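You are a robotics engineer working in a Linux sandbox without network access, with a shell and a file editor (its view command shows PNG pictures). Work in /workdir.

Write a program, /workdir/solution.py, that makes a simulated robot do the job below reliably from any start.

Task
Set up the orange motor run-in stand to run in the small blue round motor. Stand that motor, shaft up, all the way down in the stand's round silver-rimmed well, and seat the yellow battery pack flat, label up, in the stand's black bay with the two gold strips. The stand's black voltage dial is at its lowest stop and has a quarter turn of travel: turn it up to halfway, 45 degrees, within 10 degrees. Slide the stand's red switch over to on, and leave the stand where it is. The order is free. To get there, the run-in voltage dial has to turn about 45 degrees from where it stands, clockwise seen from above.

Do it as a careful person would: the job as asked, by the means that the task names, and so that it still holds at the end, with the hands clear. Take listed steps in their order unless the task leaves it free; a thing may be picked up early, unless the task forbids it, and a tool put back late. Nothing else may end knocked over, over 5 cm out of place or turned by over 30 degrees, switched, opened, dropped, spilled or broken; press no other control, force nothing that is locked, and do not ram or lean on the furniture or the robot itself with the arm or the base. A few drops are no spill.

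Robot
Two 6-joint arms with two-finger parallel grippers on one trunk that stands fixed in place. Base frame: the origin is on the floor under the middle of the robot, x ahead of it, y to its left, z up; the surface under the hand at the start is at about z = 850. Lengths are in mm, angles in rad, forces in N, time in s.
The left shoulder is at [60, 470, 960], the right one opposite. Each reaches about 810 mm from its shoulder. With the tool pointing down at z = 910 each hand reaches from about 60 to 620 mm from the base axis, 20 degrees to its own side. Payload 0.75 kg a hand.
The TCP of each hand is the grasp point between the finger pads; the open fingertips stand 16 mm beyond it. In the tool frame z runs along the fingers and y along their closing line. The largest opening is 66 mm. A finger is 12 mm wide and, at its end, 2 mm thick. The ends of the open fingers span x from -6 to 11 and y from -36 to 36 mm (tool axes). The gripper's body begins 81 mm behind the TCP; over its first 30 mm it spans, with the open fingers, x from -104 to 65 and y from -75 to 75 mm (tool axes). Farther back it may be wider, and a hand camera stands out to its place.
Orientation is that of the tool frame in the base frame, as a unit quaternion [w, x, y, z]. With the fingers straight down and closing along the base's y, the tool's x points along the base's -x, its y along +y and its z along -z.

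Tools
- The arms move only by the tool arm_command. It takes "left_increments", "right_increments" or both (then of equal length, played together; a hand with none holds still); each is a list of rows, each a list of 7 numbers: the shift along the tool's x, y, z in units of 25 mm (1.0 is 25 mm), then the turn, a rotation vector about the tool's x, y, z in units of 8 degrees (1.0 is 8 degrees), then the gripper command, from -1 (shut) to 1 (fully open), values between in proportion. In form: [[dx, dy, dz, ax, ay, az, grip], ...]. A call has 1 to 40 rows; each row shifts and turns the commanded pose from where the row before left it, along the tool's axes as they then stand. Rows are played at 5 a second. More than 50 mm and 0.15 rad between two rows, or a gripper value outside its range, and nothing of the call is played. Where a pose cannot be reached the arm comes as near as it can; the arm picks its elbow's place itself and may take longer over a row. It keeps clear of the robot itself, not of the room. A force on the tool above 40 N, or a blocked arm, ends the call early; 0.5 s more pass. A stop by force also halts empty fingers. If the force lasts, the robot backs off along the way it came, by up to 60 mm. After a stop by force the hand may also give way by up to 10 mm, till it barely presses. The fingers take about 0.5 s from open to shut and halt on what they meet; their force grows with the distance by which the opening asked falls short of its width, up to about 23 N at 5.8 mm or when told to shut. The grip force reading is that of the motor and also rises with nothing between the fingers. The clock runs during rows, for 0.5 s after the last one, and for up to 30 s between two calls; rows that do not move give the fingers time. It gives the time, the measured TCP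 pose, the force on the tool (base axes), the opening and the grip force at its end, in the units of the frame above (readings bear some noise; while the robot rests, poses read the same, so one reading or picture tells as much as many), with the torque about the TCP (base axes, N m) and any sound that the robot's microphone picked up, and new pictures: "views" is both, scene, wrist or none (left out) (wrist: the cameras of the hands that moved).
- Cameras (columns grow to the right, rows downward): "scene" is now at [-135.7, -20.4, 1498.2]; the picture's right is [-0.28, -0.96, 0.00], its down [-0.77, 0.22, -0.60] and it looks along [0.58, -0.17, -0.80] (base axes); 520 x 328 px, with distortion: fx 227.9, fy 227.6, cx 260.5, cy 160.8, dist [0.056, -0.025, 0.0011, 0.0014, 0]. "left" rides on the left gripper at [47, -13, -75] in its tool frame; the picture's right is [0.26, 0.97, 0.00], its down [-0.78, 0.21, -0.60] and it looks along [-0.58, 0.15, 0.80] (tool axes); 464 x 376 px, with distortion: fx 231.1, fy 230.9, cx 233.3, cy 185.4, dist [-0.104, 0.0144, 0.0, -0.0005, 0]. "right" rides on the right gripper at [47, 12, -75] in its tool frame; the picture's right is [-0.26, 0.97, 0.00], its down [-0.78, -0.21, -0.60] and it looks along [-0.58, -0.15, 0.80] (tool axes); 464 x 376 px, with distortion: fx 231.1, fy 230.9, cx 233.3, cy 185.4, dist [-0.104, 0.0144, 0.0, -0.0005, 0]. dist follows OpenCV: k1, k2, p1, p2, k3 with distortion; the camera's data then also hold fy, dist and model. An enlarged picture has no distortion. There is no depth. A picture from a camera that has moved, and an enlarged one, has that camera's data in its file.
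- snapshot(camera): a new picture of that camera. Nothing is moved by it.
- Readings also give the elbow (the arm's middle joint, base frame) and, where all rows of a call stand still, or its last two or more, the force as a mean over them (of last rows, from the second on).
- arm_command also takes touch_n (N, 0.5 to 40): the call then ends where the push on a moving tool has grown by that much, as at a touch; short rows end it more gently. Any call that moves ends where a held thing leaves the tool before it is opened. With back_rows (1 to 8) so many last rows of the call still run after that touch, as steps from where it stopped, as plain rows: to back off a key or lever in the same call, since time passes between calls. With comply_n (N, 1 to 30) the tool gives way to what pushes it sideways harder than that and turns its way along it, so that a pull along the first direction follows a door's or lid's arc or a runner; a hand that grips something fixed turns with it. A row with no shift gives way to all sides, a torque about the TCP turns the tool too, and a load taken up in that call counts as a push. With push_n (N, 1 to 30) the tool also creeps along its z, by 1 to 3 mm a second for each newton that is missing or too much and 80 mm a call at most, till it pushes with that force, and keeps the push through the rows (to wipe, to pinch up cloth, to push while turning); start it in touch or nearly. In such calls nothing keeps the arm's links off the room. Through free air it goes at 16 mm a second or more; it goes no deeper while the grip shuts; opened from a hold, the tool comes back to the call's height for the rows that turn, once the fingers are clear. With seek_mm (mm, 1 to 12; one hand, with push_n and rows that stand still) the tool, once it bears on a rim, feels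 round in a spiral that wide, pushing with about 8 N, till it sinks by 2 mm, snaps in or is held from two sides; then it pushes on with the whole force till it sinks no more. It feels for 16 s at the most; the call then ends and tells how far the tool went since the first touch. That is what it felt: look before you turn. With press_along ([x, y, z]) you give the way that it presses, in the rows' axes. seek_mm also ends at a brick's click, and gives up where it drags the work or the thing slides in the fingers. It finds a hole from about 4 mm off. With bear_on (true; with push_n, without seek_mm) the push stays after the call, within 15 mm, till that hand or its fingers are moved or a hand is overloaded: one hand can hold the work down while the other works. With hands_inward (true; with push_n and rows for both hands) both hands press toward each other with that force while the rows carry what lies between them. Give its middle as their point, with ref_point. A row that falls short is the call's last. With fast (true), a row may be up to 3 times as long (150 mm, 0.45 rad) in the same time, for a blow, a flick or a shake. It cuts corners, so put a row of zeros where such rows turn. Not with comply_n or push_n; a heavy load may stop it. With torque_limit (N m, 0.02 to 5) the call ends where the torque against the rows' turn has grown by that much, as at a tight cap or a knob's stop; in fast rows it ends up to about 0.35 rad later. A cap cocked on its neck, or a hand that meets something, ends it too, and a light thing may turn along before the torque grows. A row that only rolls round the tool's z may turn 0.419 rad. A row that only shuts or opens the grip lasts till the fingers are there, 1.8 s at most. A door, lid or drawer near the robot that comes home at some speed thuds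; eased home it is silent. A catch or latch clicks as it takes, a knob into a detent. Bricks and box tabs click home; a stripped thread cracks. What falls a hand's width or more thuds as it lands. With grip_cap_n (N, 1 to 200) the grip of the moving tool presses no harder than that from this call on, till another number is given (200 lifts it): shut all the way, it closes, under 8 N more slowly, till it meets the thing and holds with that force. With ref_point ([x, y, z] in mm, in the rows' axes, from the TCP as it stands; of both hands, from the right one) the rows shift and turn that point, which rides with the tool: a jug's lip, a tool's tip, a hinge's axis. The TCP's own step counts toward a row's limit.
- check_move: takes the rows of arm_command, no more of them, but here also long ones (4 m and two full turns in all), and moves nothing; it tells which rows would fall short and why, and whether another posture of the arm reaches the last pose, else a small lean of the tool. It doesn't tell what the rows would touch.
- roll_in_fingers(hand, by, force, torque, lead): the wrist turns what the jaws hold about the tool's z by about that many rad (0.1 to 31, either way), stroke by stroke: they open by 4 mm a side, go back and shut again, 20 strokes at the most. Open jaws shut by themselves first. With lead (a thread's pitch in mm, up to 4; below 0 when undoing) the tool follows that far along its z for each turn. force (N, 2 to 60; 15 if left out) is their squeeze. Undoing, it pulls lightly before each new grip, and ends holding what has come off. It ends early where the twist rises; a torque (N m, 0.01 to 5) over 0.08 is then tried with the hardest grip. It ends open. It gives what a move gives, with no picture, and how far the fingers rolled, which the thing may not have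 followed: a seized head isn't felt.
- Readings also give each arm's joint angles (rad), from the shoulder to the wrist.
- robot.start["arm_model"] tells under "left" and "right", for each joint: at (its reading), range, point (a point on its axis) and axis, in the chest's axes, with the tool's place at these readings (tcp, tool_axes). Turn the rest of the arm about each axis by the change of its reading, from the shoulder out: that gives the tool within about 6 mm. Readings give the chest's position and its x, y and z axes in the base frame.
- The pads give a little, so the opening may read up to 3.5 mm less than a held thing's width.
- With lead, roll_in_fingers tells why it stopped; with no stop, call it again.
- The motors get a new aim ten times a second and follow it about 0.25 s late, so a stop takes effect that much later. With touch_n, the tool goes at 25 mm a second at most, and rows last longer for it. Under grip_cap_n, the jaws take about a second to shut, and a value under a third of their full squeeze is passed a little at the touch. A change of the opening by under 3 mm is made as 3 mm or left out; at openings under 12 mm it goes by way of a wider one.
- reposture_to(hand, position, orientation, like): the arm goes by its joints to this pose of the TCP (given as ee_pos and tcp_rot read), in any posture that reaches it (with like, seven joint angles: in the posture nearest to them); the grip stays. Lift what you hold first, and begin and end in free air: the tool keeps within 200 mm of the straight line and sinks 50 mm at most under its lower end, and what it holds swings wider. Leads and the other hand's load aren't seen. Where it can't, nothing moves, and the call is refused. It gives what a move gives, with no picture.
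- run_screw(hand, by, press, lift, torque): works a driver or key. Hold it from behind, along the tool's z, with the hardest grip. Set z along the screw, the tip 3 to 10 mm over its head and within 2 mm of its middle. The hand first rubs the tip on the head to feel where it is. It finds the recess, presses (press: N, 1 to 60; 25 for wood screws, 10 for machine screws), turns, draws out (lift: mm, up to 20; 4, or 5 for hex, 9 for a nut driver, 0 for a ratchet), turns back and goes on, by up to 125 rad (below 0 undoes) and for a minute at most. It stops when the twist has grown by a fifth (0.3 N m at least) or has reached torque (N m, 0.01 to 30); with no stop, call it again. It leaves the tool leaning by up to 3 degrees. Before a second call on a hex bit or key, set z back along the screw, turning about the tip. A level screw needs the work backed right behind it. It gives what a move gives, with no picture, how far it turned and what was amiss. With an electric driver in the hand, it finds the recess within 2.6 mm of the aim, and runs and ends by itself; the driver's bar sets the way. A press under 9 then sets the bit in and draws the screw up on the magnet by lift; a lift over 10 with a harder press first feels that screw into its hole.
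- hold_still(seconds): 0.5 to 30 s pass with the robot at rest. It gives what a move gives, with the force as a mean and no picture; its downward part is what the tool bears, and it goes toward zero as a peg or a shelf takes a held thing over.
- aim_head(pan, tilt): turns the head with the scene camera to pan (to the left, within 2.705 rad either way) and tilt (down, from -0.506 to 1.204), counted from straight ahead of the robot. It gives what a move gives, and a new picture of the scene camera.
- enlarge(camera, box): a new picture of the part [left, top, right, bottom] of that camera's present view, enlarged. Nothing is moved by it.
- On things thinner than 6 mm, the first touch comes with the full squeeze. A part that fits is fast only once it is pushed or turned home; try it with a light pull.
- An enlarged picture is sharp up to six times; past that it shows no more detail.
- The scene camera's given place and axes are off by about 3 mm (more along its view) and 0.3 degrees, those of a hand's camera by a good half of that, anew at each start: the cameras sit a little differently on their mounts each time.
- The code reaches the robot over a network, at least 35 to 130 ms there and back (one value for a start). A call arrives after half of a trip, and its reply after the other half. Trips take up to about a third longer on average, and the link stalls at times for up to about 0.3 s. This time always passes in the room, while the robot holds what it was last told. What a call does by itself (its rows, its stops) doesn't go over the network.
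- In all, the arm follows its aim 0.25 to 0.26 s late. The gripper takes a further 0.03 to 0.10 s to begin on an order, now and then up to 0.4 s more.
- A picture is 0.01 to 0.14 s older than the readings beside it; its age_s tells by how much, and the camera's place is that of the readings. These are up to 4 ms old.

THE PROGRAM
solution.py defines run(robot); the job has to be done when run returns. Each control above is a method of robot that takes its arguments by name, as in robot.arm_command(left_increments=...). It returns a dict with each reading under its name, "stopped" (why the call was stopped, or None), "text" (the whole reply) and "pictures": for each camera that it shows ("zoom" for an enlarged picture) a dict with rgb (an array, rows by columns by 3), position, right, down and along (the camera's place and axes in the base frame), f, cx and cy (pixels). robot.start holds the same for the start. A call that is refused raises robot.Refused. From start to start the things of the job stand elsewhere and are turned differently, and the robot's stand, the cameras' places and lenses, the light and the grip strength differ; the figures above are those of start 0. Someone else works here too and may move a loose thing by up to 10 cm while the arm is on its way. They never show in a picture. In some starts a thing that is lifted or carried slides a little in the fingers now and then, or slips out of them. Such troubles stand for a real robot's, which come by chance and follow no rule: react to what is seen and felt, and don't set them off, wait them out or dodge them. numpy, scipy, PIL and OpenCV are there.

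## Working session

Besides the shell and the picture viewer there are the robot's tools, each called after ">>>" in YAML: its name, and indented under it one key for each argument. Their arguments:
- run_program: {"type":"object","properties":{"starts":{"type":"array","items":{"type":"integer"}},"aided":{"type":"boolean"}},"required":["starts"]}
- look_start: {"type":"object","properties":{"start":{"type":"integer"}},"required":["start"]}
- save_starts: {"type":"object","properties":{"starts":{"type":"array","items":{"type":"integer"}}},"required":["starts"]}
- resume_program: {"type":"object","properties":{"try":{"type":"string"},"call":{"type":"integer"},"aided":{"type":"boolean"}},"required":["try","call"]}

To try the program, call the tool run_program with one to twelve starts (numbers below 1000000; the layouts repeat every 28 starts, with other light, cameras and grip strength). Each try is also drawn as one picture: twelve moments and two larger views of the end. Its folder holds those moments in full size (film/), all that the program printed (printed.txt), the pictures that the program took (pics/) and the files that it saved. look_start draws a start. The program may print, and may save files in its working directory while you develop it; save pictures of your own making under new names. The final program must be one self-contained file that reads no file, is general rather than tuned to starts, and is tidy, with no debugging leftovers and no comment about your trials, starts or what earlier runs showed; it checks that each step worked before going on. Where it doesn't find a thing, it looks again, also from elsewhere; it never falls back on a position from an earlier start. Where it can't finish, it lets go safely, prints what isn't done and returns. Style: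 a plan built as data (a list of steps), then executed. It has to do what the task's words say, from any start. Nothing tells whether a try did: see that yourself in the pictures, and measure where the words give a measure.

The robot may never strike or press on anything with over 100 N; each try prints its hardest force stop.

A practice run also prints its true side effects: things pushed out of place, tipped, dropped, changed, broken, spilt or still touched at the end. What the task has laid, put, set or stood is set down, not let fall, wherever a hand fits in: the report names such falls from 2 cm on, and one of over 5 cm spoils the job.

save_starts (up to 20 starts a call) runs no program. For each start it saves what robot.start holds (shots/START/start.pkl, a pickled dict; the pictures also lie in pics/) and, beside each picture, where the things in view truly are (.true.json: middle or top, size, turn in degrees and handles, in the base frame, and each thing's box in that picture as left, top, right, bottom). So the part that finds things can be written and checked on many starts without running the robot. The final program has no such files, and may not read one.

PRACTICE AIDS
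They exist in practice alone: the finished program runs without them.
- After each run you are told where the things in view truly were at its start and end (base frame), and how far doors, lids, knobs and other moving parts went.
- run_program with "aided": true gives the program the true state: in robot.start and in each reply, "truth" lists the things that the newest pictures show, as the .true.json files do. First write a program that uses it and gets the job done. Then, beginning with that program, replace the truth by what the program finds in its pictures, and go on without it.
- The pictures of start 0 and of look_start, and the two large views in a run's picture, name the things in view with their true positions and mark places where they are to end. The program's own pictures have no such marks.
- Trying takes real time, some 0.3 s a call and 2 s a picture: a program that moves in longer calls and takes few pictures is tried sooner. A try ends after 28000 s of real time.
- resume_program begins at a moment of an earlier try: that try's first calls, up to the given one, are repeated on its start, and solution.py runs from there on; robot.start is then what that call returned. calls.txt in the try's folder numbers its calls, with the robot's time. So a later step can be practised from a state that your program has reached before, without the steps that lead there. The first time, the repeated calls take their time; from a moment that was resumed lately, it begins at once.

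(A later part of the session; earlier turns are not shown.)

>>> run_program:
  starts: [0,1,2,3,4,5,7,14,16,17,18,19]

```text
start 0: the program ran to its end; ended at 159 s after 158 calls; force stops 0; side effects: none; picture: runs/014_start0/film.png
truly, at the start (base frame, mm): brushed motor middle [441.0, -320.0, 866.0], turned 177.0 degrees; run-in stand motor well top [420.0, -98.0, 876.0], turned -90.0 degrees; battery pack middle [268.0, 102.0, 858.0], turned 60.0 degrees; run-in stand pack bay top [414.0, 0.0, 878.0], turned -90.0 degrees; run-in voltage dial middle [374.0, -54.0, 884.0], turned to 0.0 degrees (shut 0.0, open 90.0); run-in stand switch middle [372.0, -3.0, 880.0], slid to 0.0 (shut 0.0, open 8.0); motor run-in stand middle [400.0, -50.0, 871.0], turned -90.0 degrees; battery pack middle [515.0, -80.0, 858.0], turned -10.0 degrees; battery pack middle [520.0, -350.0, 858.0], turned -20.0 degrees; charger mode dial middle [620.0, -220.0, 894.0], turned to 0.0 degrees (shut 0.0, open 90.0); battery pack middle [580.0, -50.0, 858.0], turned -82.0 degrees; charger start key middle [622.0, -258.0, 888.0], slid to -0.0 (shut 0.0, open 2.0); brushed motor middle [590.0, 80.0, 866.0], turned -90.0 degrees; pack charger middle [640.0, -210.0, 873.0], turned -90.0 degrees; cross wrench middle [615.0, 221.0, 854.0], turned -104.0 degrees
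truly, at the end (base frame, mm): brushed motor middle [421.0, -100.0, 892.0], turned -90.0 degrees; run-in stand motor well top [421.0, -99.0, 876.0], turned -89.0 degrees; battery pack middle [414.0, -1.0, 886.0], turned -89.0 degrees; run-in stand pack bay top [414.0, -1.0, 878.0], turned -89.0 degrees; run-in voltage dial middle [375.0, -56.0, 884.0], turned to 45.0 degrees (shut 0.0, open 90.0); run-in stand switch middle [372.0, -13.0, 880.0], slid to 8.0 (shut 0.0, open 8.0); battery pack middle [520.0, -350.0, 858.0], turned -20.0 degrees; ribbed front wheel middle [540.0, 400.0, 877.0], turned 0.0 degrees; front suspension arm middle [538.0, 437.0, 875.0], turned to -0.1 degrees (shut -2.0, open 11.0); front suspension arm middle [536.0, 514.0, 875.0], turned to -0.1 degrees (shut -2.0, open 11.0); motor shaft middle [421.0, -100.0, 913.0], turned to 30197.0 degrees (shut 0.0, open 360.0); ribbed front wheel middle [538.0, 548.0, 877.0], turned -3.0 degrees
truly, parts that move: run-in voltage dial turns from 0 (shut) to 90 (open) degrees: 0 at the start, 0 to 45 on the way, 45 at the end; run-in stand switch slides from 0 (shut) to 8 (open) mm: 0 at the start, 0 to 8 on the way, 8 at the end; charger mode dial turns from 0 (shut) to 90 (open) degrees: 0 at the start, 0 to 0 on the way, 0 at the end; charger start key slides from 0 (shut) to 2 (open) mm: -0 at the start, -0 to -0 on the way, -0 at the end; front suspension arm turns from -2 (shut) to 11 (open) degrees: -0.1 at the start, -0.1 to -0.1 on the way, -0.1 at the end; front suspension arm turns from -2 (shut) to 11 (open) degrees: -0.1 at the start, -0.1 to -0.1 on the way, -0.1 at the end; tie rod slides from -7 (shut) to 7 (open) mm: -0 at the start, -0 to -0 on the way, -0 at the end; steering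 knuckle turns from -25 (shut) to 25 (open) degrees: -0 at the start, -0 to -0 on the way, -0 at the end
Done: the battery pack lies in the bay.
Done: the motor stands in the well.
Done: the dial is at halfway.
Done: the switch is on.
calls 158 t 157.7 cpu 11

start 1: the program ran to its end; ended at 135 s after 154 calls; force stops 0; side effects: none; picture: runs/014_start1/film.png
truly, at the start (base frame, mm): brushed motor middle [345.0, -164.0, 866.0], turned -86.0 degrees; run-in stand motor well top [420.0, -98.0, 876.0], turned -90.0 degrees; battery pack middle [309.0, 150.0, 858.0], turned -53.0 degrees; run-in stand pack bay top [414.0, 0.0, 878.0], turned -90.0 degrees; run-in voltage dial middle [374.0, -54.0, 884.0], turned to 0.0 degrees (shut 0.0, open 90.0); run-in stand switch middle [371.0, -3.0, 880.0], slid to 0.0 (shut 0.0, open 8.0); motor run-in stand middle [400.0, -50.0, 871.0], turned -90.0 degrees; battery pack middle [515.0, -80.0, 858.0], turned -10.0 degrees; battery pack middle [580.0, -50.0, 858.0], turned -82.0 degrees; brushed motor middle [590.0, 80.0, 866.0], turned -90.0 degrees; charger mode dial middle [620.0, -220.0, 894.0], turned to 0.0 degrees (shut 0.0, open 90.0); battery pack middle [520.0, -350.0, 858.0], turned -20.0 degrees; charger start key middle [622.0, -258.0, 888.0], slid to -0.0 (shut 0.0, open 2.0)
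truly, at the end (base frame, mm): brushed motor middle [421.0, -99.0, 892.0], turned -91.0 degrees; run-in stand motor well top [420.0, -98.0, 876.0], turned -90.0 degrees; battery pack middle [413.0, 0.0, 886.0], turned -90.0 degrees; run-in stand pack bay top [414.0, 0.0, 878.0], turned -90.0 degrees; run-in voltage dial middle [374.0, -54.0, 884.0], turned to 44.8 degrees (shut 0.0, open 90.0); run-in stand switch middle [371.0, -11.0, 880.0], slid to 8.0 (shut 0.0, open 8.0); battery pack middle [520.0, -350.0, 858.0], turned -20.0 degrees; ribbed front wheel middle [540.0, 400.0, 877.0], turned 0.0 degrees; front suspension arm middle [538.0, 437.0, 875.0], turned to -0.1 degrees (shut -2.0, open 11.0); motor shaft middle [421.0, -99.0, 913.0], turned to 27992.9 degrees (shut 0.0, open 360.0); front suspension arm middle [536.0, 514.0, 875.0], turned to -0.1 degrees (shut -2.0, open 11.0); ribbed front wheel middle [538.0, 548.0, 877.0], turned -3.0 degrees
truly, parts that move: run-in voltage dial turns from 0 (shut) to 90 (open) degrees: 0 at the start, 0 to 44.8 on the way, 44.8 at the end; run-in stand switch slides from 0 (shut) to 8 (open) mm: 0 at the start, 0 to 8 on the way, 8 at the end; charger mode dial turns from 0 (shut) to 90 (open) degrees: 0 at the start, 0 to 0 on the way, 0 at the end; charger start key slides from 0 (shut) to 2 (open) mm: -0 at the start, -0 to -0 on the way, -0 at the end; front suspension arm turns from -2 (shut) to 11 (open) degrees: -0.1 at the start, -0.1 to -0.1 on the way, -0.1 at the end; front suspension arm turns from -2 (shut) to 11 (open) degrees: -0.1 at the start, -0.1 to -0.1 on the way, -0.1 at the end; motor shaft turns from 0 (shut) to 360 (open) degrees: 0 at the start, 0 to 27992.9 on the way, 27992.9 at the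 end; tie rod slides from -7 (shut) to 7 (open) mm: -0 at the start, -0 to -0 on the way, -0 at the end
Done: the battery pack lies in the bay.
Done: the motor stands in the well.
Done: the dial is at halfway.
Done: the switch is on.
calls 154 t 134.3 cpu 11

start 2: the program ran to its end; ended at 169 s after 189 calls; force stops 0; side effects: none; picture: runs/014_start2/film.png
truly, at the start (base frame, mm): brushed motor middle [304.0, -233.0, 866.0], turned 101.0 degrees; run-in stand motor well top [420.0, -98.0, 876.0], turned -90.0 degrees; battery pack middle [291.0, -13.0, 858.0], turned 178.0 degrees; run-in stand pack bay top [414.0, 0.0, 878.0], turned -90.0 degrees; run-in voltage dial middle [374.0, -54.0, 884.0], turned to 0.0 degrees (shut 0.0, open 90.0); run-in stand switch middle [371.0, -3.0, 880.0], slid to 0.0 (shut 0.0, open 8.0); motor run-in stand middle [400.0, -50.0, 871.0], turned -90.0 degrees; battery pack middle [515.0, -80.0, 858.0], turned -10.0 degrees; brushed motor middle [590.0, 80.0, 866.0], turned -90.0 degrees; battery pack middle [580.0, -50.0, 858.0], turned -82.0 degrees; battery pack middle [520.0, -350.0, 858.0], turned -20.0 degrees; cross wrench middle [615.0, 221.0, 854.0], turned -104.0 degrees; charger mode dial middle [620.0, -220.0, 894.0], turned to 0.0 degrees (shut 0.0, open 90.0)
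truly, at the end (base frame, mm): brushed motor middle [420.0, -98.0, 892.0], turned 91.0 degrees; run-in stand motor well top [420.0, -99.0, 876.0], turned -90.0 degrees; battery pack middle [415.0, -2.0, 886.0], turned -90.0 degrees; run-in stand pack bay top [414.0, -1.0, 878.0], turned -90.0 degrees; run-in voltage dial middle [374.0, -55.0, 884.0], turned to 45.5 degrees (shut 0.0, open 90.0); run-in stand switch middle [371.0, -12.0, 880.0], slid to 8.0 (shut 0.0, open 8.0); battery pack middle [520.0, -350.0, 858.0], turned -20.0 degrees; ribbed front wheel middle [540.0, 400.0, 877.0], turned 0.0 degrees; front suspension arm middle [538.0, 437.0, 875.0], turned to -0.1 degrees (shut -2.0, open 11.0); front suspension arm middle [536.0, 514.0, 875.0], turned to -0.1 degrees (shut -2.0, open 11.0); motor shaft middle [420.0, -98.0, 913.0], turned to -29003.6 degrees (shut 0.0, open 360.0); ribbed front wheel middle [538.0, 548.0, 877.0], turned -3.0 degrees
truly, parts that move: run-in voltage dial turns from 0 (shut) to 90 (open) degrees: 0 at the start, 0 to 45.5 on the way, 45.5 at the end; run-in stand switch slides from 0 (shut) to 8 (open) mm: 0 at the start, 0 to 8 on the way, 8 at the end; charger mode dial turns from 0 (shut) to 90 (open) degrees: 0 at the start, 0 to 0 on the way, 0 at the end; front suspension arm turns from -2 (shut) to 11 (open) degrees: -0.1 at the start, -0.1 to -0.1 on the way, -0.1 at the end; steering bellcrank turns from -25 (shut) to 25 (open) degrees: -0 at the start, -0 to -0 on the way, -0 at the end; front suspension arm turns from -2 (shut) to 11 (open) degrees: -0.1 at the start, -0.1 to -0.1 on the way, -0.1 at the end; front suspension arm turns from -2 (shut) to 11 (open) degrees: -0.1 at the start, -0.1 to -0.1 on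 the way, -0.1 at the end; tie rod slides from -7 (shut) to 7 (open) mm: -0 at the start, -0 to -0 on the way, -0 at the end
Trouble before the motor stands in the well: the right arm was stopped: stopped in row 6 (right hand): the held thing left the tool; the commanded pose is now the measured one
Done: the battery pack lies in the bay.
Done: the motor stands in the well.
Done: the dial is at halfway.
Done: the switch is on.
calls 189 t 167.8 cpu 14

start 3: the program ran to its end; ended at 151 s after 156 calls; force stops 0; side effects: none; picture: runs/014_start3/film.png
truly, at the start (base frame, mm): brushed motor middle [415.0, -339.0, 866.0], turned 12.0 degrees; run-in stand motor well top [420.0, -98.0, 876.0], turned -90.0 degrees; battery pack middle [410.0, 169.0, 858.0], turned 94.0 degrees; run-in stand pack bay top [414.0, 0.0, 878.0], turned -90.0 degrees; run-in voltage dial middle [374.0, -54.0, 884.0], turned to 0.0 degrees (shut 0.0, open 90.0); run-in stand switch middle [372.0, -3.0, 880.0], slid to 0.0 (shut 0.0, open 8.0); motor run-in stand middle [400.0, -50.0, 871.0], turned -90.0 degrees; battery pack middle [515.0, -80.0, 858.0], turned -10.0 degrees; battery pack middle [520.0, -350.0, 858.0], turned -20.0 degrees; charger mode dial middle [620.0, -220.0, 894.0], turned to 0.0 degrees (shut 0.0, open 90.0); battery pack middle [580.0, -50.0, 858.0], turned -82.0 degrees; charger start key middle [622.0, -258.0, 888.0], slid to -0.0 (shut 0.0, open 2.0); brushed motor middle [590.0, 80.0, 866.0], turned -90.0 degrees; pack charger middle [640.0, -210.0, 873.0], turned -90.0 degrees; cross wrench middle [615.0, 221.0, 854.0], turned -104.0 degrees
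truly, at the end (base frame, mm): brushed motor middle [420.0, -99.0, 892.0], turned 91.0 degrees; run-in stand motor well top [420.0, -99.0, 876.0], turned -90.0 degrees; battery pack middle [415.0, -1.0, 886.0], turned -88.0 degrees; run-in stand pack bay top [414.0, -1.0, 878.0], turned -90.0 degrees; run-in voltage dial middle [374.0, -55.0, 884.0], turned to 45.8 degrees (shut 0.0, open 90.0); run-in stand switch middle [371.0, -12.0, 880.0], slid to 8.0 (shut 0.0, open 8.0); battery pack middle [520.0, -350.0, 858.0], turned -20.0 degrees; ribbed front wheel middle [540.0, 400.0, 877.0], turned 0.0 degrees; front suspension arm middle [538.0, 437.0, 875.0], turned to -0.1 degrees (shut -2.0, open 11.0); front suspension arm middle [536.0, 514.0, 875.0], turned to -0.1 degrees (shut -2.0, open 11.0); motor shaft middle [420.0, -99.0, 913.0], turned to -27861.3 degrees (shut 0.0, open 360.0); ribbed front wheel middle [538.0, 548.0, 877.0], turned -3.0 degrees
truly, parts that move: run-in voltage dial turns from 0 (shut) to 90 (open) degrees: 0 at the start, 0 to 45.8 on the way, 45.8 at the end; run-in stand switch slides from 0 (shut) to 8 (open) mm: 0 at the start, 0 to 8 on the way, 8 at the end; charger mode dial turns from 0 (shut) to 90 (open) degrees: 0 at the start, 0 to 0 on the way, 0 at the end; charger start key slides from 0 (shut) to 2 (open) mm: -0 at the start, -0 to -0 on the way, -0 at the end; front suspension arm turns from -2 (shut) to 11 (open) degrees: -0.1 at the start, -0.1 to -0.1 on the way, -0.1 at the end; front suspension arm turns from -2 (shut) to 11 (open) degrees: -0.1 at the start, -0.1 to -0.1 on the way, -0.1 at the end; tie rod slides from -7 (shut) to 7 (open) mm: -0 at the start, -0 to -0 on the way, -0 at the end; steering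 knuckle turns from -25 (shut) to 25 (open) degrees: -0 at the start, -0 to -0 on the way, -0 at the end
Done: the battery pack lies in the bay.
Done: the motor stands in the well.
Done: the dial is at halfway.
Done: the switch is on.
calls 156 t 150.3 cpu 11

start 4: the program ran to its end; ended at 184 s after 199 calls; force stops 0; side effects: none; picture: runs/014_start4/film.png
truly, at the start (base frame, mm): brushed motor middle [301.0, -261.0, 866.0], turned 135.0 degrees; run-in stand motor well top [420.0, -148.0, 876.0], turned -90.0 degrees; battery pack middle [342.0, 185.0, 858.0], turned 54.0 degrees; run-in stand pack bay top [414.0, -50.0, 878.0], turned -90.0 degrees; run-in voltage dial middle [374.0, -104.0, 884.0], turned to 0.0 degrees (shut 0.0, open 90.0); run-in stand switch middle [372.0, -53.0, 880.0], slid to 0.0 (shut 0.0, open 8.0); motor run-in stand middle [400.0, -100.0, 871.0], turned -90.0 degrees; battery pack middle [515.0, -130.0, 858.0], turned -10.0 degrees; battery pack middle [580.0, -100.0, 858.0], turned -82.0 degrees; battery pack middle [520.0, -400.0, 858.0], turned -20.0 degrees; charger mode dial middle [620.0, -270.0, 894.0], turned to 0.0 degrees (shut 0.0, open 90.0); charger start key middle [622.0, -308.0, 888.0], slid to -0.0 (shut 0.0, open 2.0); brushed motor middle [590.0, 30.0, 866.0], turned -90.0 degrees; pack charger middle [640.0, -260.0, 873.0], turned -90.0 degrees; cross wrench middle [615.0, 171.0, 854.0], turned -104.0 degrees
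truly, at the end (base frame, mm): brushed motor middle [420.0, -148.0, 892.0], turned 91.0 degrees; run-in stand motor well top [420.0, -148.0, 876.0], turned -90.0 degrees; battery pack middle [413.0, -50.0, 886.0], turned -89.0 degrees; run-in stand pack bay top [414.0, -50.0, 878.0], turned -90.0 degrees; run-in voltage dial middle [374.0, -105.0, 884.0], turned to 44.2 degrees (shut 0.0, open 90.0); run-in stand switch middle [371.0, -62.0, 880.0], slid to 8.0 (shut 0.0, open 8.0); motor shaft middle [420.0, -148.0, 913.0], turned to -26901.4 degrees (shut 0.0, open 360.0); battery pack middle [520.0, -400.0, 858.0], turned -20.0 degrees; front suspension arm middle [538.0, 387.0, 875.0], turned to -0.1 degrees (shut -2.0, open 11.0); front suspension arm middle [536.0, 464.0, 875.0], turned to -0.1 degrees (shut -2.0, open 11.0); ribbed front wheel middle [540.0, 350.0, 877.0], turned 0.0 degrees; ribbed front wheel middle [538.0, 498.0, 877.0], turned -3.0 degrees; motor run-in stand middle [400.0, -100.0, 871.0], turned -90.0 degrees
truly, parts that move: run-in voltage dial turns from 0 (shut) to 90 (open) degrees: 0 at the start, 0 to 44.2 on the way, 44.2 at the end; run-in stand switch slides from 0 (shut) to 8 (open) mm: 0 at the start, 0 to 8 on the way, 8 at the end; charger mode dial turns from 0 (shut) to 90 (open) degrees: 0 at the start, 0 to 0 on the way, 0 at the end; charger start key slides from 0 (shut) to 2 (open) mm: -0 at the start, -0 to -0 on the way, -0 at the end; front suspension arm turns from -2 (shut) to 11 (open) degrees: -0.1 at the start, -0.1 to -0.1 on the way, -0.1 at the end; front suspension arm turns from -2 (shut) to 11 (open) degrees: -0.1 at the start, -0.1 to -0.1 on the way, -0.1 at the end; steering knuckle turns from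 -25 (shut) to 25 (open) degrees: -0 at the start, -0 to -0 on the way, -0 at the end; tie rod slides from -7 (shut) to 7 (open) mm: -0 at the start, -0 to -0 on the way, -0 at the end
Done: the battery pack lies in the bay.
Done: the motor stands in the well.
Done: the dial is at halfway.
Done: the switch is on.
calls 199 t 183.1 cpu 14

start 5: the program ran to its end; ended at 204 s after 207 calls; force stops 0; side effects: none; picture: runs/014_start5/film.png
truly, at the start (base frame, mm): brushed motor middle [334.0, -161.0, 866.0], turned -71.0 degrees; run-in stand motor well top [420.0, -98.0, 876.0], turned -90.0 degrees; battery pack middle [273.0, 117.0, 858.0], turned 44.0 degrees; run-in stand pack bay top [414.0, 0.0, 878.0], turned -90.0 degrees; run-in voltage dial middle [374.0, -54.0, 884.0], turned to 0.0 degrees (shut 0.0, open 90.0); run-in stand switch middle [371.0, -3.0, 880.0], slid to 0.0 (shut 0.0, open 8.0); motor run-in stand middle [400.0, -50.0, 871.0], turned -90.0 degrees; battery pack middle [515.0, -80.0, 858.0], turned -10.0 degrees; brushed motor middle [590.0, 80.0, 866.0], turned -90.0 degrees; battery pack middle [580.0, -50.0, 858.0], turned -82.0 degrees; charger mode dial middle [620.0, -220.0, 894.0], turned to 0.0 degrees (shut 0.0, open 90.0); battery pack middle [520.0, -350.0, 858.0], turned -20.0 degrees; charger start key middle [622.0, -258.0, 888.0], slid to -0.0 (shut 0.0, open 2.0); cross wrench middle [615.0, 221.0, 854.0], turned -104.0 degrees
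truly, at the end (base frame, mm): brushed motor middle [420.0, -99.0, 892.0], turned -89.0 degrees; run-in stand motor well top [420.0, -99.0, 876.0], turned -89.0 degrees; battery pack middle [412.0, -1.0, 886.0], turned -88.0 degrees; run-in stand pack bay top [413.0, -1.0, 878.0], turned -89.0 degrees; run-in voltage dial middle [374.0, -56.0, 884.0], turned to 44.6 degrees (shut 0.0, open 90.0); run-in stand switch middle [371.0, -13.0, 880.0], slid to 8.0 (shut 0.0, open 8.0); battery pack middle [520.0, -350.0, 858.0], turned -20.0 degrees; ribbed front wheel middle [540.0, 400.0, 877.0], turned 0.0 degrees; front suspension arm middle [538.0, 437.0, 875.0], turned to -0.1 degrees (shut -2.0, open 11.0); front suspension arm middle [536.0, 514.0, 875.0], turned to -0.1 degrees (shut -2.0, open 11.0); motor shaft middle [420.0, -99.0, 913.0], turned to 29362.2 degrees (shut 0.0, open 360.0); ribbed front wheel middle [538.0, 548.0, 877.0], turned -3.0 degrees
truly, parts that move: run-in voltage dial turns from 0 (shut) to 90 (open) degrees: 0 at the start, 0 to 44.6 on the way, 44.6 at the end; run-in stand switch slides from 0 (shut) to 8 (open) mm: 0 at the start, 0 to 8 on the way, 8 at the end; charger mode dial turns from 0 (shut) to 90 (open) degrees: 0 at the start, 0 to 0 on the way, 0 at the end; charger start key slides from 0 (shut) to 2 (open) mm: -0 at the start, -0 to -0 on the way, -0 at the end; front suspension arm turns from -2 (shut) to 11 (open) degrees: -0.1 at the start, -0.1 to -0.1 on the way, -0.1 at the end; front suspension arm turns from -2 (shut) to 11 (open) degrees: -0.1 at the start, -0.1 to -0.1 on the way, -0.1 at the end; motor shaft turns from 0 (shut) to 360 (open) degrees: 0 at the start, 0 to 29362.2 on the way, 29362.2 at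 the end; tie rod slides from -7 (shut) to 7 (open) mm: -0 at the start, -0 to -0 on the way, -0 at the end
Trouble before the battery pack lies in the bay: the battery pack is no longer where it was seen
Done: the battery pack lies in the bay.
Done: the motor stands in the well.
Done: the dial is at halfway.
Done: the switch is on.
calls 207 t 202.7 cpu 16

start 7: the program ran to its end; ended at 166 s after 182 calls; force stops 0; side effects: none; picture: runs/014_start7/film.png
truly, at the start (base frame, mm): brushed motor middle [425.0, -212.0, 866.0], turned -143.0 degrees; run-in stand motor well top [470.0, -48.0, 876.0], turned -90.0 degrees; battery pack middle [409.0, 253.0, 858.0], turned -130.0 degrees; run-in stand pack bay top [464.0, 50.0, 878.0], turned -90.0 degrees; run-in voltage dial middle [424.0, -4.0, 884.0], turned to 0.0 degrees (shut 0.0, open 90.0); run-in stand switch middle [422.0, 47.0, 880.0], slid to 0.0 (shut 0.0, open 8.0); motor run-in stand middle [450.0, 0.0, 871.0], turned -90.0 degrees; battery pack middle [565.0, -30.0, 858.0], turned -10.0 degrees; brushed motor middle [640.0, 130.0, 866.0], turned -90.0 degrees; battery pack middle [630.0, 0.0, 858.0], turned -82.0 degrees; battery pack middle [570.0, -300.0, 858.0], turned -20.0 degrees
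truly, at the end (base frame, mm): brushed motor middle [470.0, -48.0, 892.0], turned -90.0 degrees; run-in stand motor well top [470.0, -48.0, 876.0], turned -90.0 degrees; battery pack middle [464.0, 50.0, 886.0], turned -90.0 degrees; run-in stand pack bay top [464.0, 50.0, 878.0], turned -90.0 degrees; run-in voltage dial middle [424.0, -4.0, 884.0], turned to 44.6 degrees (shut 0.0, open 90.0); run-in stand switch middle [422.0, 39.0, 880.0], slid to 8.0 (shut 0.0, open 8.0); ribbed front wheel middle [590.0, 450.0, 877.0], turned 0.0 degrees; front suspension arm middle [588.0, 487.0, 875.0], turned to -0.1 degrees (shut -2.0, open 11.0); battery pack middle [570.0, -300.0, 858.0], turned -20.0 degrees
truly, parts that move: run-in voltage dial turns from 0 (shut) to 90 (open) degrees: 0 at the start, 0 to 44.6 on the way, 44.6 at the end; run-in stand switch slides from 0 (shut) to 8 (open) mm: 0 at the start, 0 to 8 on the way, 8 at the end; front suspension arm turns from -2 (shut) to 11 (open) degrees: -0.1 at the start, -0.1 to -0.1 on the way, -0.1 at the end; tie rod slides from -7 (shut) to 7 (open) mm: -0 at the start, -0 to -0 on the way, -0 at the end; motor shaft turns from 0 (shut) to 360 (open) degrees: 0 at the start, 0 to 15643.7 on the way, 15643.7 at the end; front suspension arm turns from -2 (shut) to 11 (open) degrees: -0.1 at the start, -0.1 to -0.1 on the way, -0.1 at the end; front suspension arm turns from -2 (shut) to 11 (open) degrees: -0.1 at the start, -0.1 to -0.1 on the way, -0.1 at the end; charger mode dial turns from 0 (shut) to 90 (open) degrees: 0 at the start, 0 to 0 on the way, 0 at the end
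Done: the battery pack lies in the bay.
Done: the motor stands in the well.
Done: the dial is at halfway.
Done: the switch is on.
calls 182 t 164.4 cpu 14

start 14: the program ran to its end; ended at 212 s after 200 calls; force stops 0; side effects: none; picture: runs/014_start14/film.png
truly, at the start (base frame, mm): brushed motor middle [276.0, -136.0, 866.0], turned 176.0 degrees; run-in stand motor well top [470.0, -48.0, 876.0], turned -90.0 degrees; battery pack middle [354.0, 55.0, 858.0], turned 35.0 degrees; run-in stand pack bay top [464.0, 50.0, 878.0], turned -90.0 degrees; run-in voltage dial middle [424.0, -4.0, 884.0], turned to 0.0 degrees (shut 0.0, open 90.0); run-in stand switch middle [422.0, 47.0, 880.0], slid to 0.0 (shut 0.0, open 8.0); motor run-in stand middle [450.0, 0.0, 871.0], turned -90.0 degrees; battery pack middle [565.0, -30.0, 858.0], turned -10.0 degrees; battery pack middle [570.0, -300.0, 858.0], turned -20.0 degrees; battery pack middle [630.0, 0.0, 858.0], turned -82.0 degrees; brushed motor middle [640.0, 130.0, 866.0], turned -90.0 degrees
truly, at the end (base frame, mm): brushed motor middle [469.0, -49.0, 892.0], turned 91.0 degrees; run-in stand motor well top [470.0, -49.0, 876.0], turned -89.0 degrees; battery pack middle [463.0, 50.0, 886.0], turned -88.0 degrees; run-in stand pack bay top [462.0, 49.0, 878.0], turned -89.0 degrees; run-in voltage dial middle [423.0, -6.0, 884.0], turned to 46.7 degrees (shut 0.0, open 90.0); run-in stand switch middle [420.0, 37.0, 880.0], slid to 8.0 (shut 0.0, open 8.0); ribbed front wheel middle [590.0, 450.0, 877.0], turned 0.0 degrees; battery pack middle [570.0, -300.0, 858.0], turned -20.0 degrees; front suspension arm middle [588.0, 487.0, 875.0], turned to -0.1 degrees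 (shut -2.0, open 11.0)
truly, parts that move: run-in voltage dial turns from 0 (shut) to 90 (open) degrees: 0 at the start, 0 to 46.7 on the way, 46.7 at the end; run-in stand switch slides from 0 (shut) to 8 (open) mm: 0 at the start, 0 to 8 on the way, 8 at the end; front suspension arm turns from -2 (shut) to 11 (open) degrees: -0.1 at the start, -0.1 to -0.1 on the way, -0.1 at the end; tie rod slides from -7 (shut) to 7 (open) mm: -0 at the start, -0 to -0 on the way, -0 at the end; charger mode dial turns from 0 (shut) to 90 (open) degrees: 0 at the start, 0 to 0 on the way, 0 at the end; charger start key slides from 0 (shut) to 2 (open) mm: -0 at the start, -0 to -0 on the way, -0 at the end; top drawer unit drawer slides from 0 (shut) to 335 (open) mm: 0 at the start, 0 to 0 on the way, 0 at the end; motor shaft turns from 0 (shut) to 360 (open) degrees: 0 at the start, -16493.5 to 0 on the way, -16493.5 at the end
Done: the battery pack lies in the bay.
Done: the motor stands in the well.
Done: the dial is at halfway.
Done: the switch is on.
calls 200 t 210.5 cpu 14

start 16: the program ran to its end; ended at 139 s after 155 calls; force stops 0; side effects: none; picture: runs/014_start16/film.png
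truly, at the start (base frame, mm): brushed motor middle [409.0, -233.0, 866.0], turned 138.0 degrees; run-in stand motor well top [420.0, -98.0, 876.0], turned -90.0 degrees; battery pack middle [265.0, 37.0, 858.0], turned -161.0 degrees; run-in stand pack bay top [414.0, 0.0, 878.0], turned -90.0 degrees; run-in voltage dial middle [374.0, -54.0, 884.0], turned to 0.0 degrees (shut 0.0, open 90.0); run-in stand switch middle [372.0, -3.0, 880.0], slid to 0.0 (shut 0.0, open 8.0); motor run-in stand middle [400.0, -50.0, 871.0], turned -90.0 degrees; battery pack middle [515.0, -80.0, 858.0], turned -10.0 degrees; battery pack middle [520.0, -350.0, 858.0], turned -20.0 degrees; charger mode dial middle [620.0, -220.0, 894.0], turned to 0.0 degrees (shut 0.0, open 90.0); battery pack middle [580.0, -50.0, 858.0], turned -82.0 degrees; brushed motor middle [590.0, 80.0, 866.0], turned -90.0 degrees; charger start key middle [622.0, -258.0, 888.0], slid to -0.0 (shut 0.0, open 2.0); pack charger middle [640.0, -210.0, 873.0], turned -90.0 degrees; cross wrench middle [615.0, 221.0, 854.0], turned -104.0 degrees
truly, at the end (base frame, mm): brushed motor middle [420.0, -97.0, 892.0], turned 91.0 degrees; run-in stand motor well top [420.0, -99.0, 876.0], turned -89.0 degrees; battery pack middle [411.0, -2.0, 886.0], turned -90.0 degrees; run-in stand pack bay top [413.0, -1.0, 878.0], turned -89.0 degrees; run-in voltage dial middle [374.0, -55.0, 884.0], turned to 45.8 degrees (shut 0.0, open 90.0); run-in stand switch middle [371.0, -12.0, 880.0], slid to 8.0 (shut 0.0, open 8.0); battery pack middle [520.0, -350.0, 858.0], turned -20.0 degrees; ribbed front wheel middle [540.0, 400.0, 877.0], turned 0.0 degrees; front suspension arm middle [538.0, 437.0, 875.0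], turned to -0.1 degrees (shut -2.0, open 11.0); front suspension arm middle [536.0, 514.0, 875.0], turned to -0.1 degrees (shut -2.0, open 11.0); motor shaft middle [420.0, -97.0, 913.0], turned to -29151.3 degrees (shut 0.0, open 360.0); ribbed front wheel middle [538.0, 548.0, 877.0], turned -3.0 degrees
truly, parts that move: run-in voltage dial turns from 0 (shut) to 90 (open) degrees: 0 at the start, 0 to 45.8 on the way, 45.8 at the end; run-in stand switch slides from 0 (shut) to 8 (open) mm: 0 at the start, 0 to 8 on the way, 8 at the end; charger mode dial turns from 0 (shut) to 90 (open) degrees: 0 at the start, 0 to 0 on the way, 0 at the end; charger start key slides from 0 (shut) to 2 (open) mm: -0 at the start, -0 to -0 on the way, -0 at the end; front suspension arm turns from -2 (shut) to 11 (open) degrees: -0.1 at the start, -0.1 to -0.1 on the way, -0.1 at the end; front suspension arm turns from -2 (shut) to 11 (open) degrees: -0.1 at the start, -0.1 to -0.1 on the way, -0.1 at the end; front suspension arm turns from -2 (shut) to 11 (open) degrees: -0.1 at the start, -0.1 to -0.1 on the way, -0.1 at the end; tie rod slides from -7 (shut) to 7 (open) mm: -0 at the start, -0 to -0 on the way, -0 at the end
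Done: the battery pack lies in the bay.
Done: the motor stands in the well.
Done: the dial is at halfway.
Done: the switch is on.
calls 155 t 137.9 cpu 10

start 17: the program ran to its end; ended at 159 s after 169 calls; force stops 0; side effects: none; picture: runs/014_start17/film.png
truly, at the start (base frame, mm): brushed motor middle [407.0, -298.0, 866.0], turned 2.0 degrees; run-in stand motor well top [420.0, -98.0, 876.0], turned -90.0 degrees; battery pack middle [276.0, 189.0, 858.0], turned 159.0 degrees; run-in stand pack bay top [414.0, 0.0, 878.0], turned -90.0 degrees; run-in voltage dial middle [374.0, -54.0, 884.0], turned to 0.0 degrees (shut 0.0, open 90.0); run-in stand switch middle [372.0, -3.0, 880.0], slid to 0.0 (shut 0.0, open 8.0); motor run-in stand middle [400.0, -50.0, 871.0], turned -90.0 degrees; battery pack middle [515.0, -80.0, 858.0], turned -10.0 degrees; battery pack middle [520.0, -350.0, 858.0], turned -20.0 degrees; brushed motor middle [590.0, 80.0, 866.0], turned -90.0 degrees; charger mode dial middle [620.0, -220.0, 894.0], turned to 0.0 degrees (shut 0.0, open 90.0); charger start key middle [622.0, -258.0, 888.0], slid to -0.0 (shut 0.0, open 2.0); battery pack middle [580.0, -50.0, 858.0], turned -82.0 degrees; pack charger middle [640.0, -210.0, 873.0], turned -90.0 degrees; cross wrench middle [615.0, 221.0, 854.0], turned -104.0 degrees
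truly, at the end (base frame, mm): brushed motor middle [419.0, -97.0, 892.0], turned 91.0 degrees; run-in stand motor well top [419.0, -98.0, 876.0], turned -90.0 degrees; battery pack middle [414.0, -1.0, 886.0], turned -90.0 degrees; run-in stand pack bay top [414.0, 0.0, 878.0], turned -90.0 degrees; run-in voltage dial middle [374.0, -53.0, 884.0], turned to 45.2 degrees (shut 0.0, open 90.0); run-in stand switch middle [371.0, -10.0, 880.0], slid to 8.0 (shut 0.0, open 8.0); battery pack middle [520.0, -350.0, 858.0], turned -20.0 degrees; ribbed front wheel middle [540.0, 400.0, 877.0], turned 0.0 degrees; front suspension arm middle [538.0, 437.0, 875.0], turned to -0.1 degrees (shut -2.0, open 11.0); front suspension arm middle [536.0, 514.0, 875.0], turned to -0.1 degrees (shut -2.0, open 11.0); motor shaft middle [419.0, -97.0, 913.0], turned to -29491.6 degrees (shut 0.0, open 360.0); ribbed front wheel middle [538.0, 548.0, 877.0], turned -3.0 degrees
truly, parts that move: run-in voltage dial turns from 0 (shut) to 90 (open) degrees: 0 at the start, 0 to 45.2 on the way, 45.2 at the end; run-in stand switch slides from 0 (shut) to 8 (open) mm: 0 at the start, 0 to 8 on the way, 8 at the end; charger mode dial turns from 0 (shut) to 90 (open) degrees: 0 at the start, 0 to 0 on the way, 0 at the end; charger start key slides from 0 (shut) to 2 (open) mm: -0 at the start, -0 to -0 on the way, -0 at the end; front suspension arm turns from -2 (shut) to 11 (open) degrees: -0.1 at the start, -0.1 to -0.1 on the way, -0.1 at the end; front suspension arm turns from -2 (shut) to 11 (open) degrees: -0.1 at the start, -0.1 to -0.1 on the way, -0.1 at the end; tie rod slides from -7 (shut) to 7 (open) mm: -0 at the start, -0 to -0 on the way, -0 at the end; steering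 knuckle turns from -25 (shut) to 25 (open) degrees: -0 at the start, -0 to -0 on the way, -0 at the end
Done: the battery pack lies in the bay.
Done: the motor stands in the well.
Done: the dial is at halfway.
Done: the switch is on.
calls 169 t 158.1 cpu 11

start 18: the program ran to its end; ended at 140 s after 170 calls; force stops 0; side effects: none; picture: runs/014_start18/film.png
truly, at the start (base frame, mm): brushed motor middle [260.0, -275.0, 866.0], turned -46.0 degrees; run-in stand motor well top [420.0, -98.0, 876.0], turned -90.0 degrees; battery pack middle [356.0, 154.0, 858.0], turned -64.0 degrees; run-in stand pack bay top [414.0, 0.0, 878.0], turned -90.0 degrees; run-in voltage dial middle [374.0, -54.0, 884.0], turned to 0.0 degrees (shut 0.0, open 90.0); motor run-in stand middle [400.0, -50.0, 871.0], turned -90.0 degrees; battery pack middle [515.0, -80.0, 858.0], turned -10.0 degrees; brushed motor middle [590.0, 80.0, 866.0], turned -90.0 degrees; battery pack middle [580.0, -50.0, 858.0], turned -82.0 degrees; battery pack middle [520.0, -350.0, 858.0], turned -20.0 degrees; charger mode dial middle [620.0, -220.0, 894.0], turned to 0.0 degrees (shut 0.0, open 90.0)
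truly, at the end (base frame, mm): brushed motor middle [420.0, -99.0, 892.0], turned -91.0 degrees; run-in stand motor well top [420.0, -99.0, 876.0], turned -90.0 degrees; battery pack middle [413.0, -1.0, 886.0], turned -90.0 degrees; run-in stand pack bay top [414.0, -1.0, 878.0], turned -90.0 degrees; run-in voltage dial middle [374.0, -55.0, 884.0], turned to 44.7 degrees (shut 0.0, open 90.0); run-in stand switch middle [371.0, -12.0, 880.0], slid to 8.0 (shut 0.0, open 8.0); battery pack middle [520.0, -350.0, 858.0], turned -20.0 degrees; ribbed front wheel middle [540.0, 400.0, 877.0], turned 0.0 degrees; front suspension arm middle [538.0, 437.0, 875.0], turned to -0.1 degrees (shut -2.0, open 11.0); motor shaft middle [420.0, -99.0, 913.0], turned to 27199.4 degrees (shut 0.0, open 360.0); front suspension arm middle [536.0, 514.0, 875.0], turned to -0.1 degrees (shut -2.0, open 11.0); ribbed front wheel middle [538.0, 548.0, 877.0], turned -3.0 degrees
truly, parts that move: run-in voltage dial turns from 0 (shut) to 90 (open) degrees: 0 at the start, 0 to 44.7 on the way, 44.7 at the end; charger mode dial turns from 0 (shut) to 90 (open) degrees: 0 at the start, 0 to 0 on the way, 0 at the end; front suspension arm turns from -2 (shut) to 11 (open) degrees: -0.1 at the start, -0.1 to -0.1 on the way, -0.1 at the end; front suspension arm turns from -2 (shut) to 11 (open) degrees: -0.1 at the start, -0.1 to -0.1 on the way, -0.1 at the end; run-in stand switch slides from 0 (shut) to 8 (open) mm: 0 at the start, 0 to 8 on the way, 8 at the end; tie rod slides from -7 (shut) to 7 (open) mm: -0 at the start, -0 to -0 on the way, -0 at the end; steering knuckle turns from -25 (shut) to 25 (open) degrees: -0 at the start, -0 to -0 on the way, -0 at the end; drag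 link slides from -6 (shut) to 6 (open) mm: -0 at the start, -0 to -0 on the way, -0 at the end
Done: the battery pack lies in the bay.
Done: the motor stands in the well.
Done: the dial is at halfway.
Done: the switch is on.
calls 170 t 139.0 cpu 11

start 19: the program ran to its end; ended at 317 s after 274 calls; force stops 0; side effects: none; picture: runs/014_start19/film.png
truly, at the start (base frame, mm): brushed motor middle [365.0, -348.0, 866.0], turned -134.0 degrees; run-in stand motor well top [420.0, -148.0, 876.0], turned -90.0 degrees; battery pack middle [315.0, 97.0, 858.0], turned 66.0 degrees; run-in stand pack bay top [414.0, -50.0, 878.0], turned -90.0 degrees; run-in voltage dial middle [374.0, -104.0, 884.0], turned to 0.0 degrees (shut 0.0, open 90.0); run-in stand switch middle [372.0, -53.0, 880.0], slid to 0.0 (shut 0.0, open 8.0); motor run-in stand middle [400.0, -100.0, 871.0], turned -90.0 degrees; battery pack middle [515.0, -130.0, 858.0], turned -10.0 degrees; battery pack middle [520.0, -400.0, 858.0], turned -20.0 degrees; charger mode dial middle [620.0, -270.0, 894.0], turned to 0.0 degrees (shut 0.0, open 90.0); charger start key middle [622.0, -308.0, 888.0], slid to -0.0 (shut 0.0, open 2.0); brushed motor middle [590.0, 30.0, 866.0], turned -90.0 degrees; battery pack middle [580.0, -100.0, 858.0], turned -82.0 degrees; pack charger middle [640.0, -260.0, 873.0], turned -90.0 degrees; cross wrench middle [615.0, 171.0, 854.0], turned -104.0 degrees; pack charger cord middle [651.0, -444.0, 857.0]
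truly, at the end (base frame, mm): brushed motor middle [421.0, -149.0, 892.0], turned 90.0 degrees; run-in stand motor well top [420.0, -149.0, 876.0], turned -89.0 degrees; battery pack middle [411.0, -52.0, 886.0], turned -89.0 degrees; run-in stand pack bay top [412.0, -51.0, 878.0], turned -89.0 degrees; run-in voltage dial middle [373.0, -106.0, 884.0], turned to 46.3 degrees (shut 0.0, open 90.0); run-in stand switch middle [370.0, -63.0, 880.0], slid to 8.0 (shut 0.0, open 8.0); motor shaft middle [421.0, -149.0, 913.0], turned to -27543.2 degrees (shut 0.0, open 360.0); battery pack middle [520.0, -400.0, 858.0], turned -20.0 degrees; front suspension arm middle [538.0, 387.0, 875.0], turned to -0.1 degrees (shut -2.0, open 11.0); front suspension arm middle [536.0, 464.0, 875.0], turned to -0.1 degrees (shut -2.0, open 11.0); ribbed front wheel middle [540.0, 350.0, 877.0], turned 0.0 degrees; ribbed front wheel middle [538.0, 498.0, 877.0], turned -3.0 degrees; motor run-in stand middle [399.0, -101.0, 871.0], turned -89.0 degrees
truly, parts that move: run-in voltage dial turns from 0 (shut) to 90 (open) degrees: 0 at the start, 0 to 46.3 on the way, 46.3 at the end; run-in stand switch slides from 0 (shut) to 8 (open) mm: 0 at the start, 0 to 8 on the way, 8 at the end; charger mode dial turns from 0 (shut) to 90 (open) degrees: 0 at the start, 0 to 0 on the way, 0 at the end; charger start key slides from 0 (shut) to 2 (open) mm: -0 at the start, -0 to -0 on the way, -0 at the end; front suspension arm turns from -2 (shut) to 11 (open) degrees: -0.1 at the start, -0.1 to -0.1 on the way, -0.1 at the end; front suspension arm turns from -2 (shut) to 11 (open) degrees: -0.1 at the start, -0.1 to -0.1 on the way, -0.1 at the end; steering knuckle turns from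 -25 (shut) to 25 (open) degrees: -0 at the start, -0 to -0 on the way, -0 at the end; tie rod slides from -7 (shut) to 7 (open) mm: -0 at the start, -0 to -0 on the way, -0 at the end
Trouble before the battery pack lies in the bay: it isn't clear how the battery pack lies
Trouble before the battery pack lies in the bay: the battery pack is no longer where it was seen
Done: the battery pack lies in the bay.
Done: the motor stands in the well.
Done: the dial is at halfway.
Done: the switch is on.
calls 274 t 315.9 cpu 25
```

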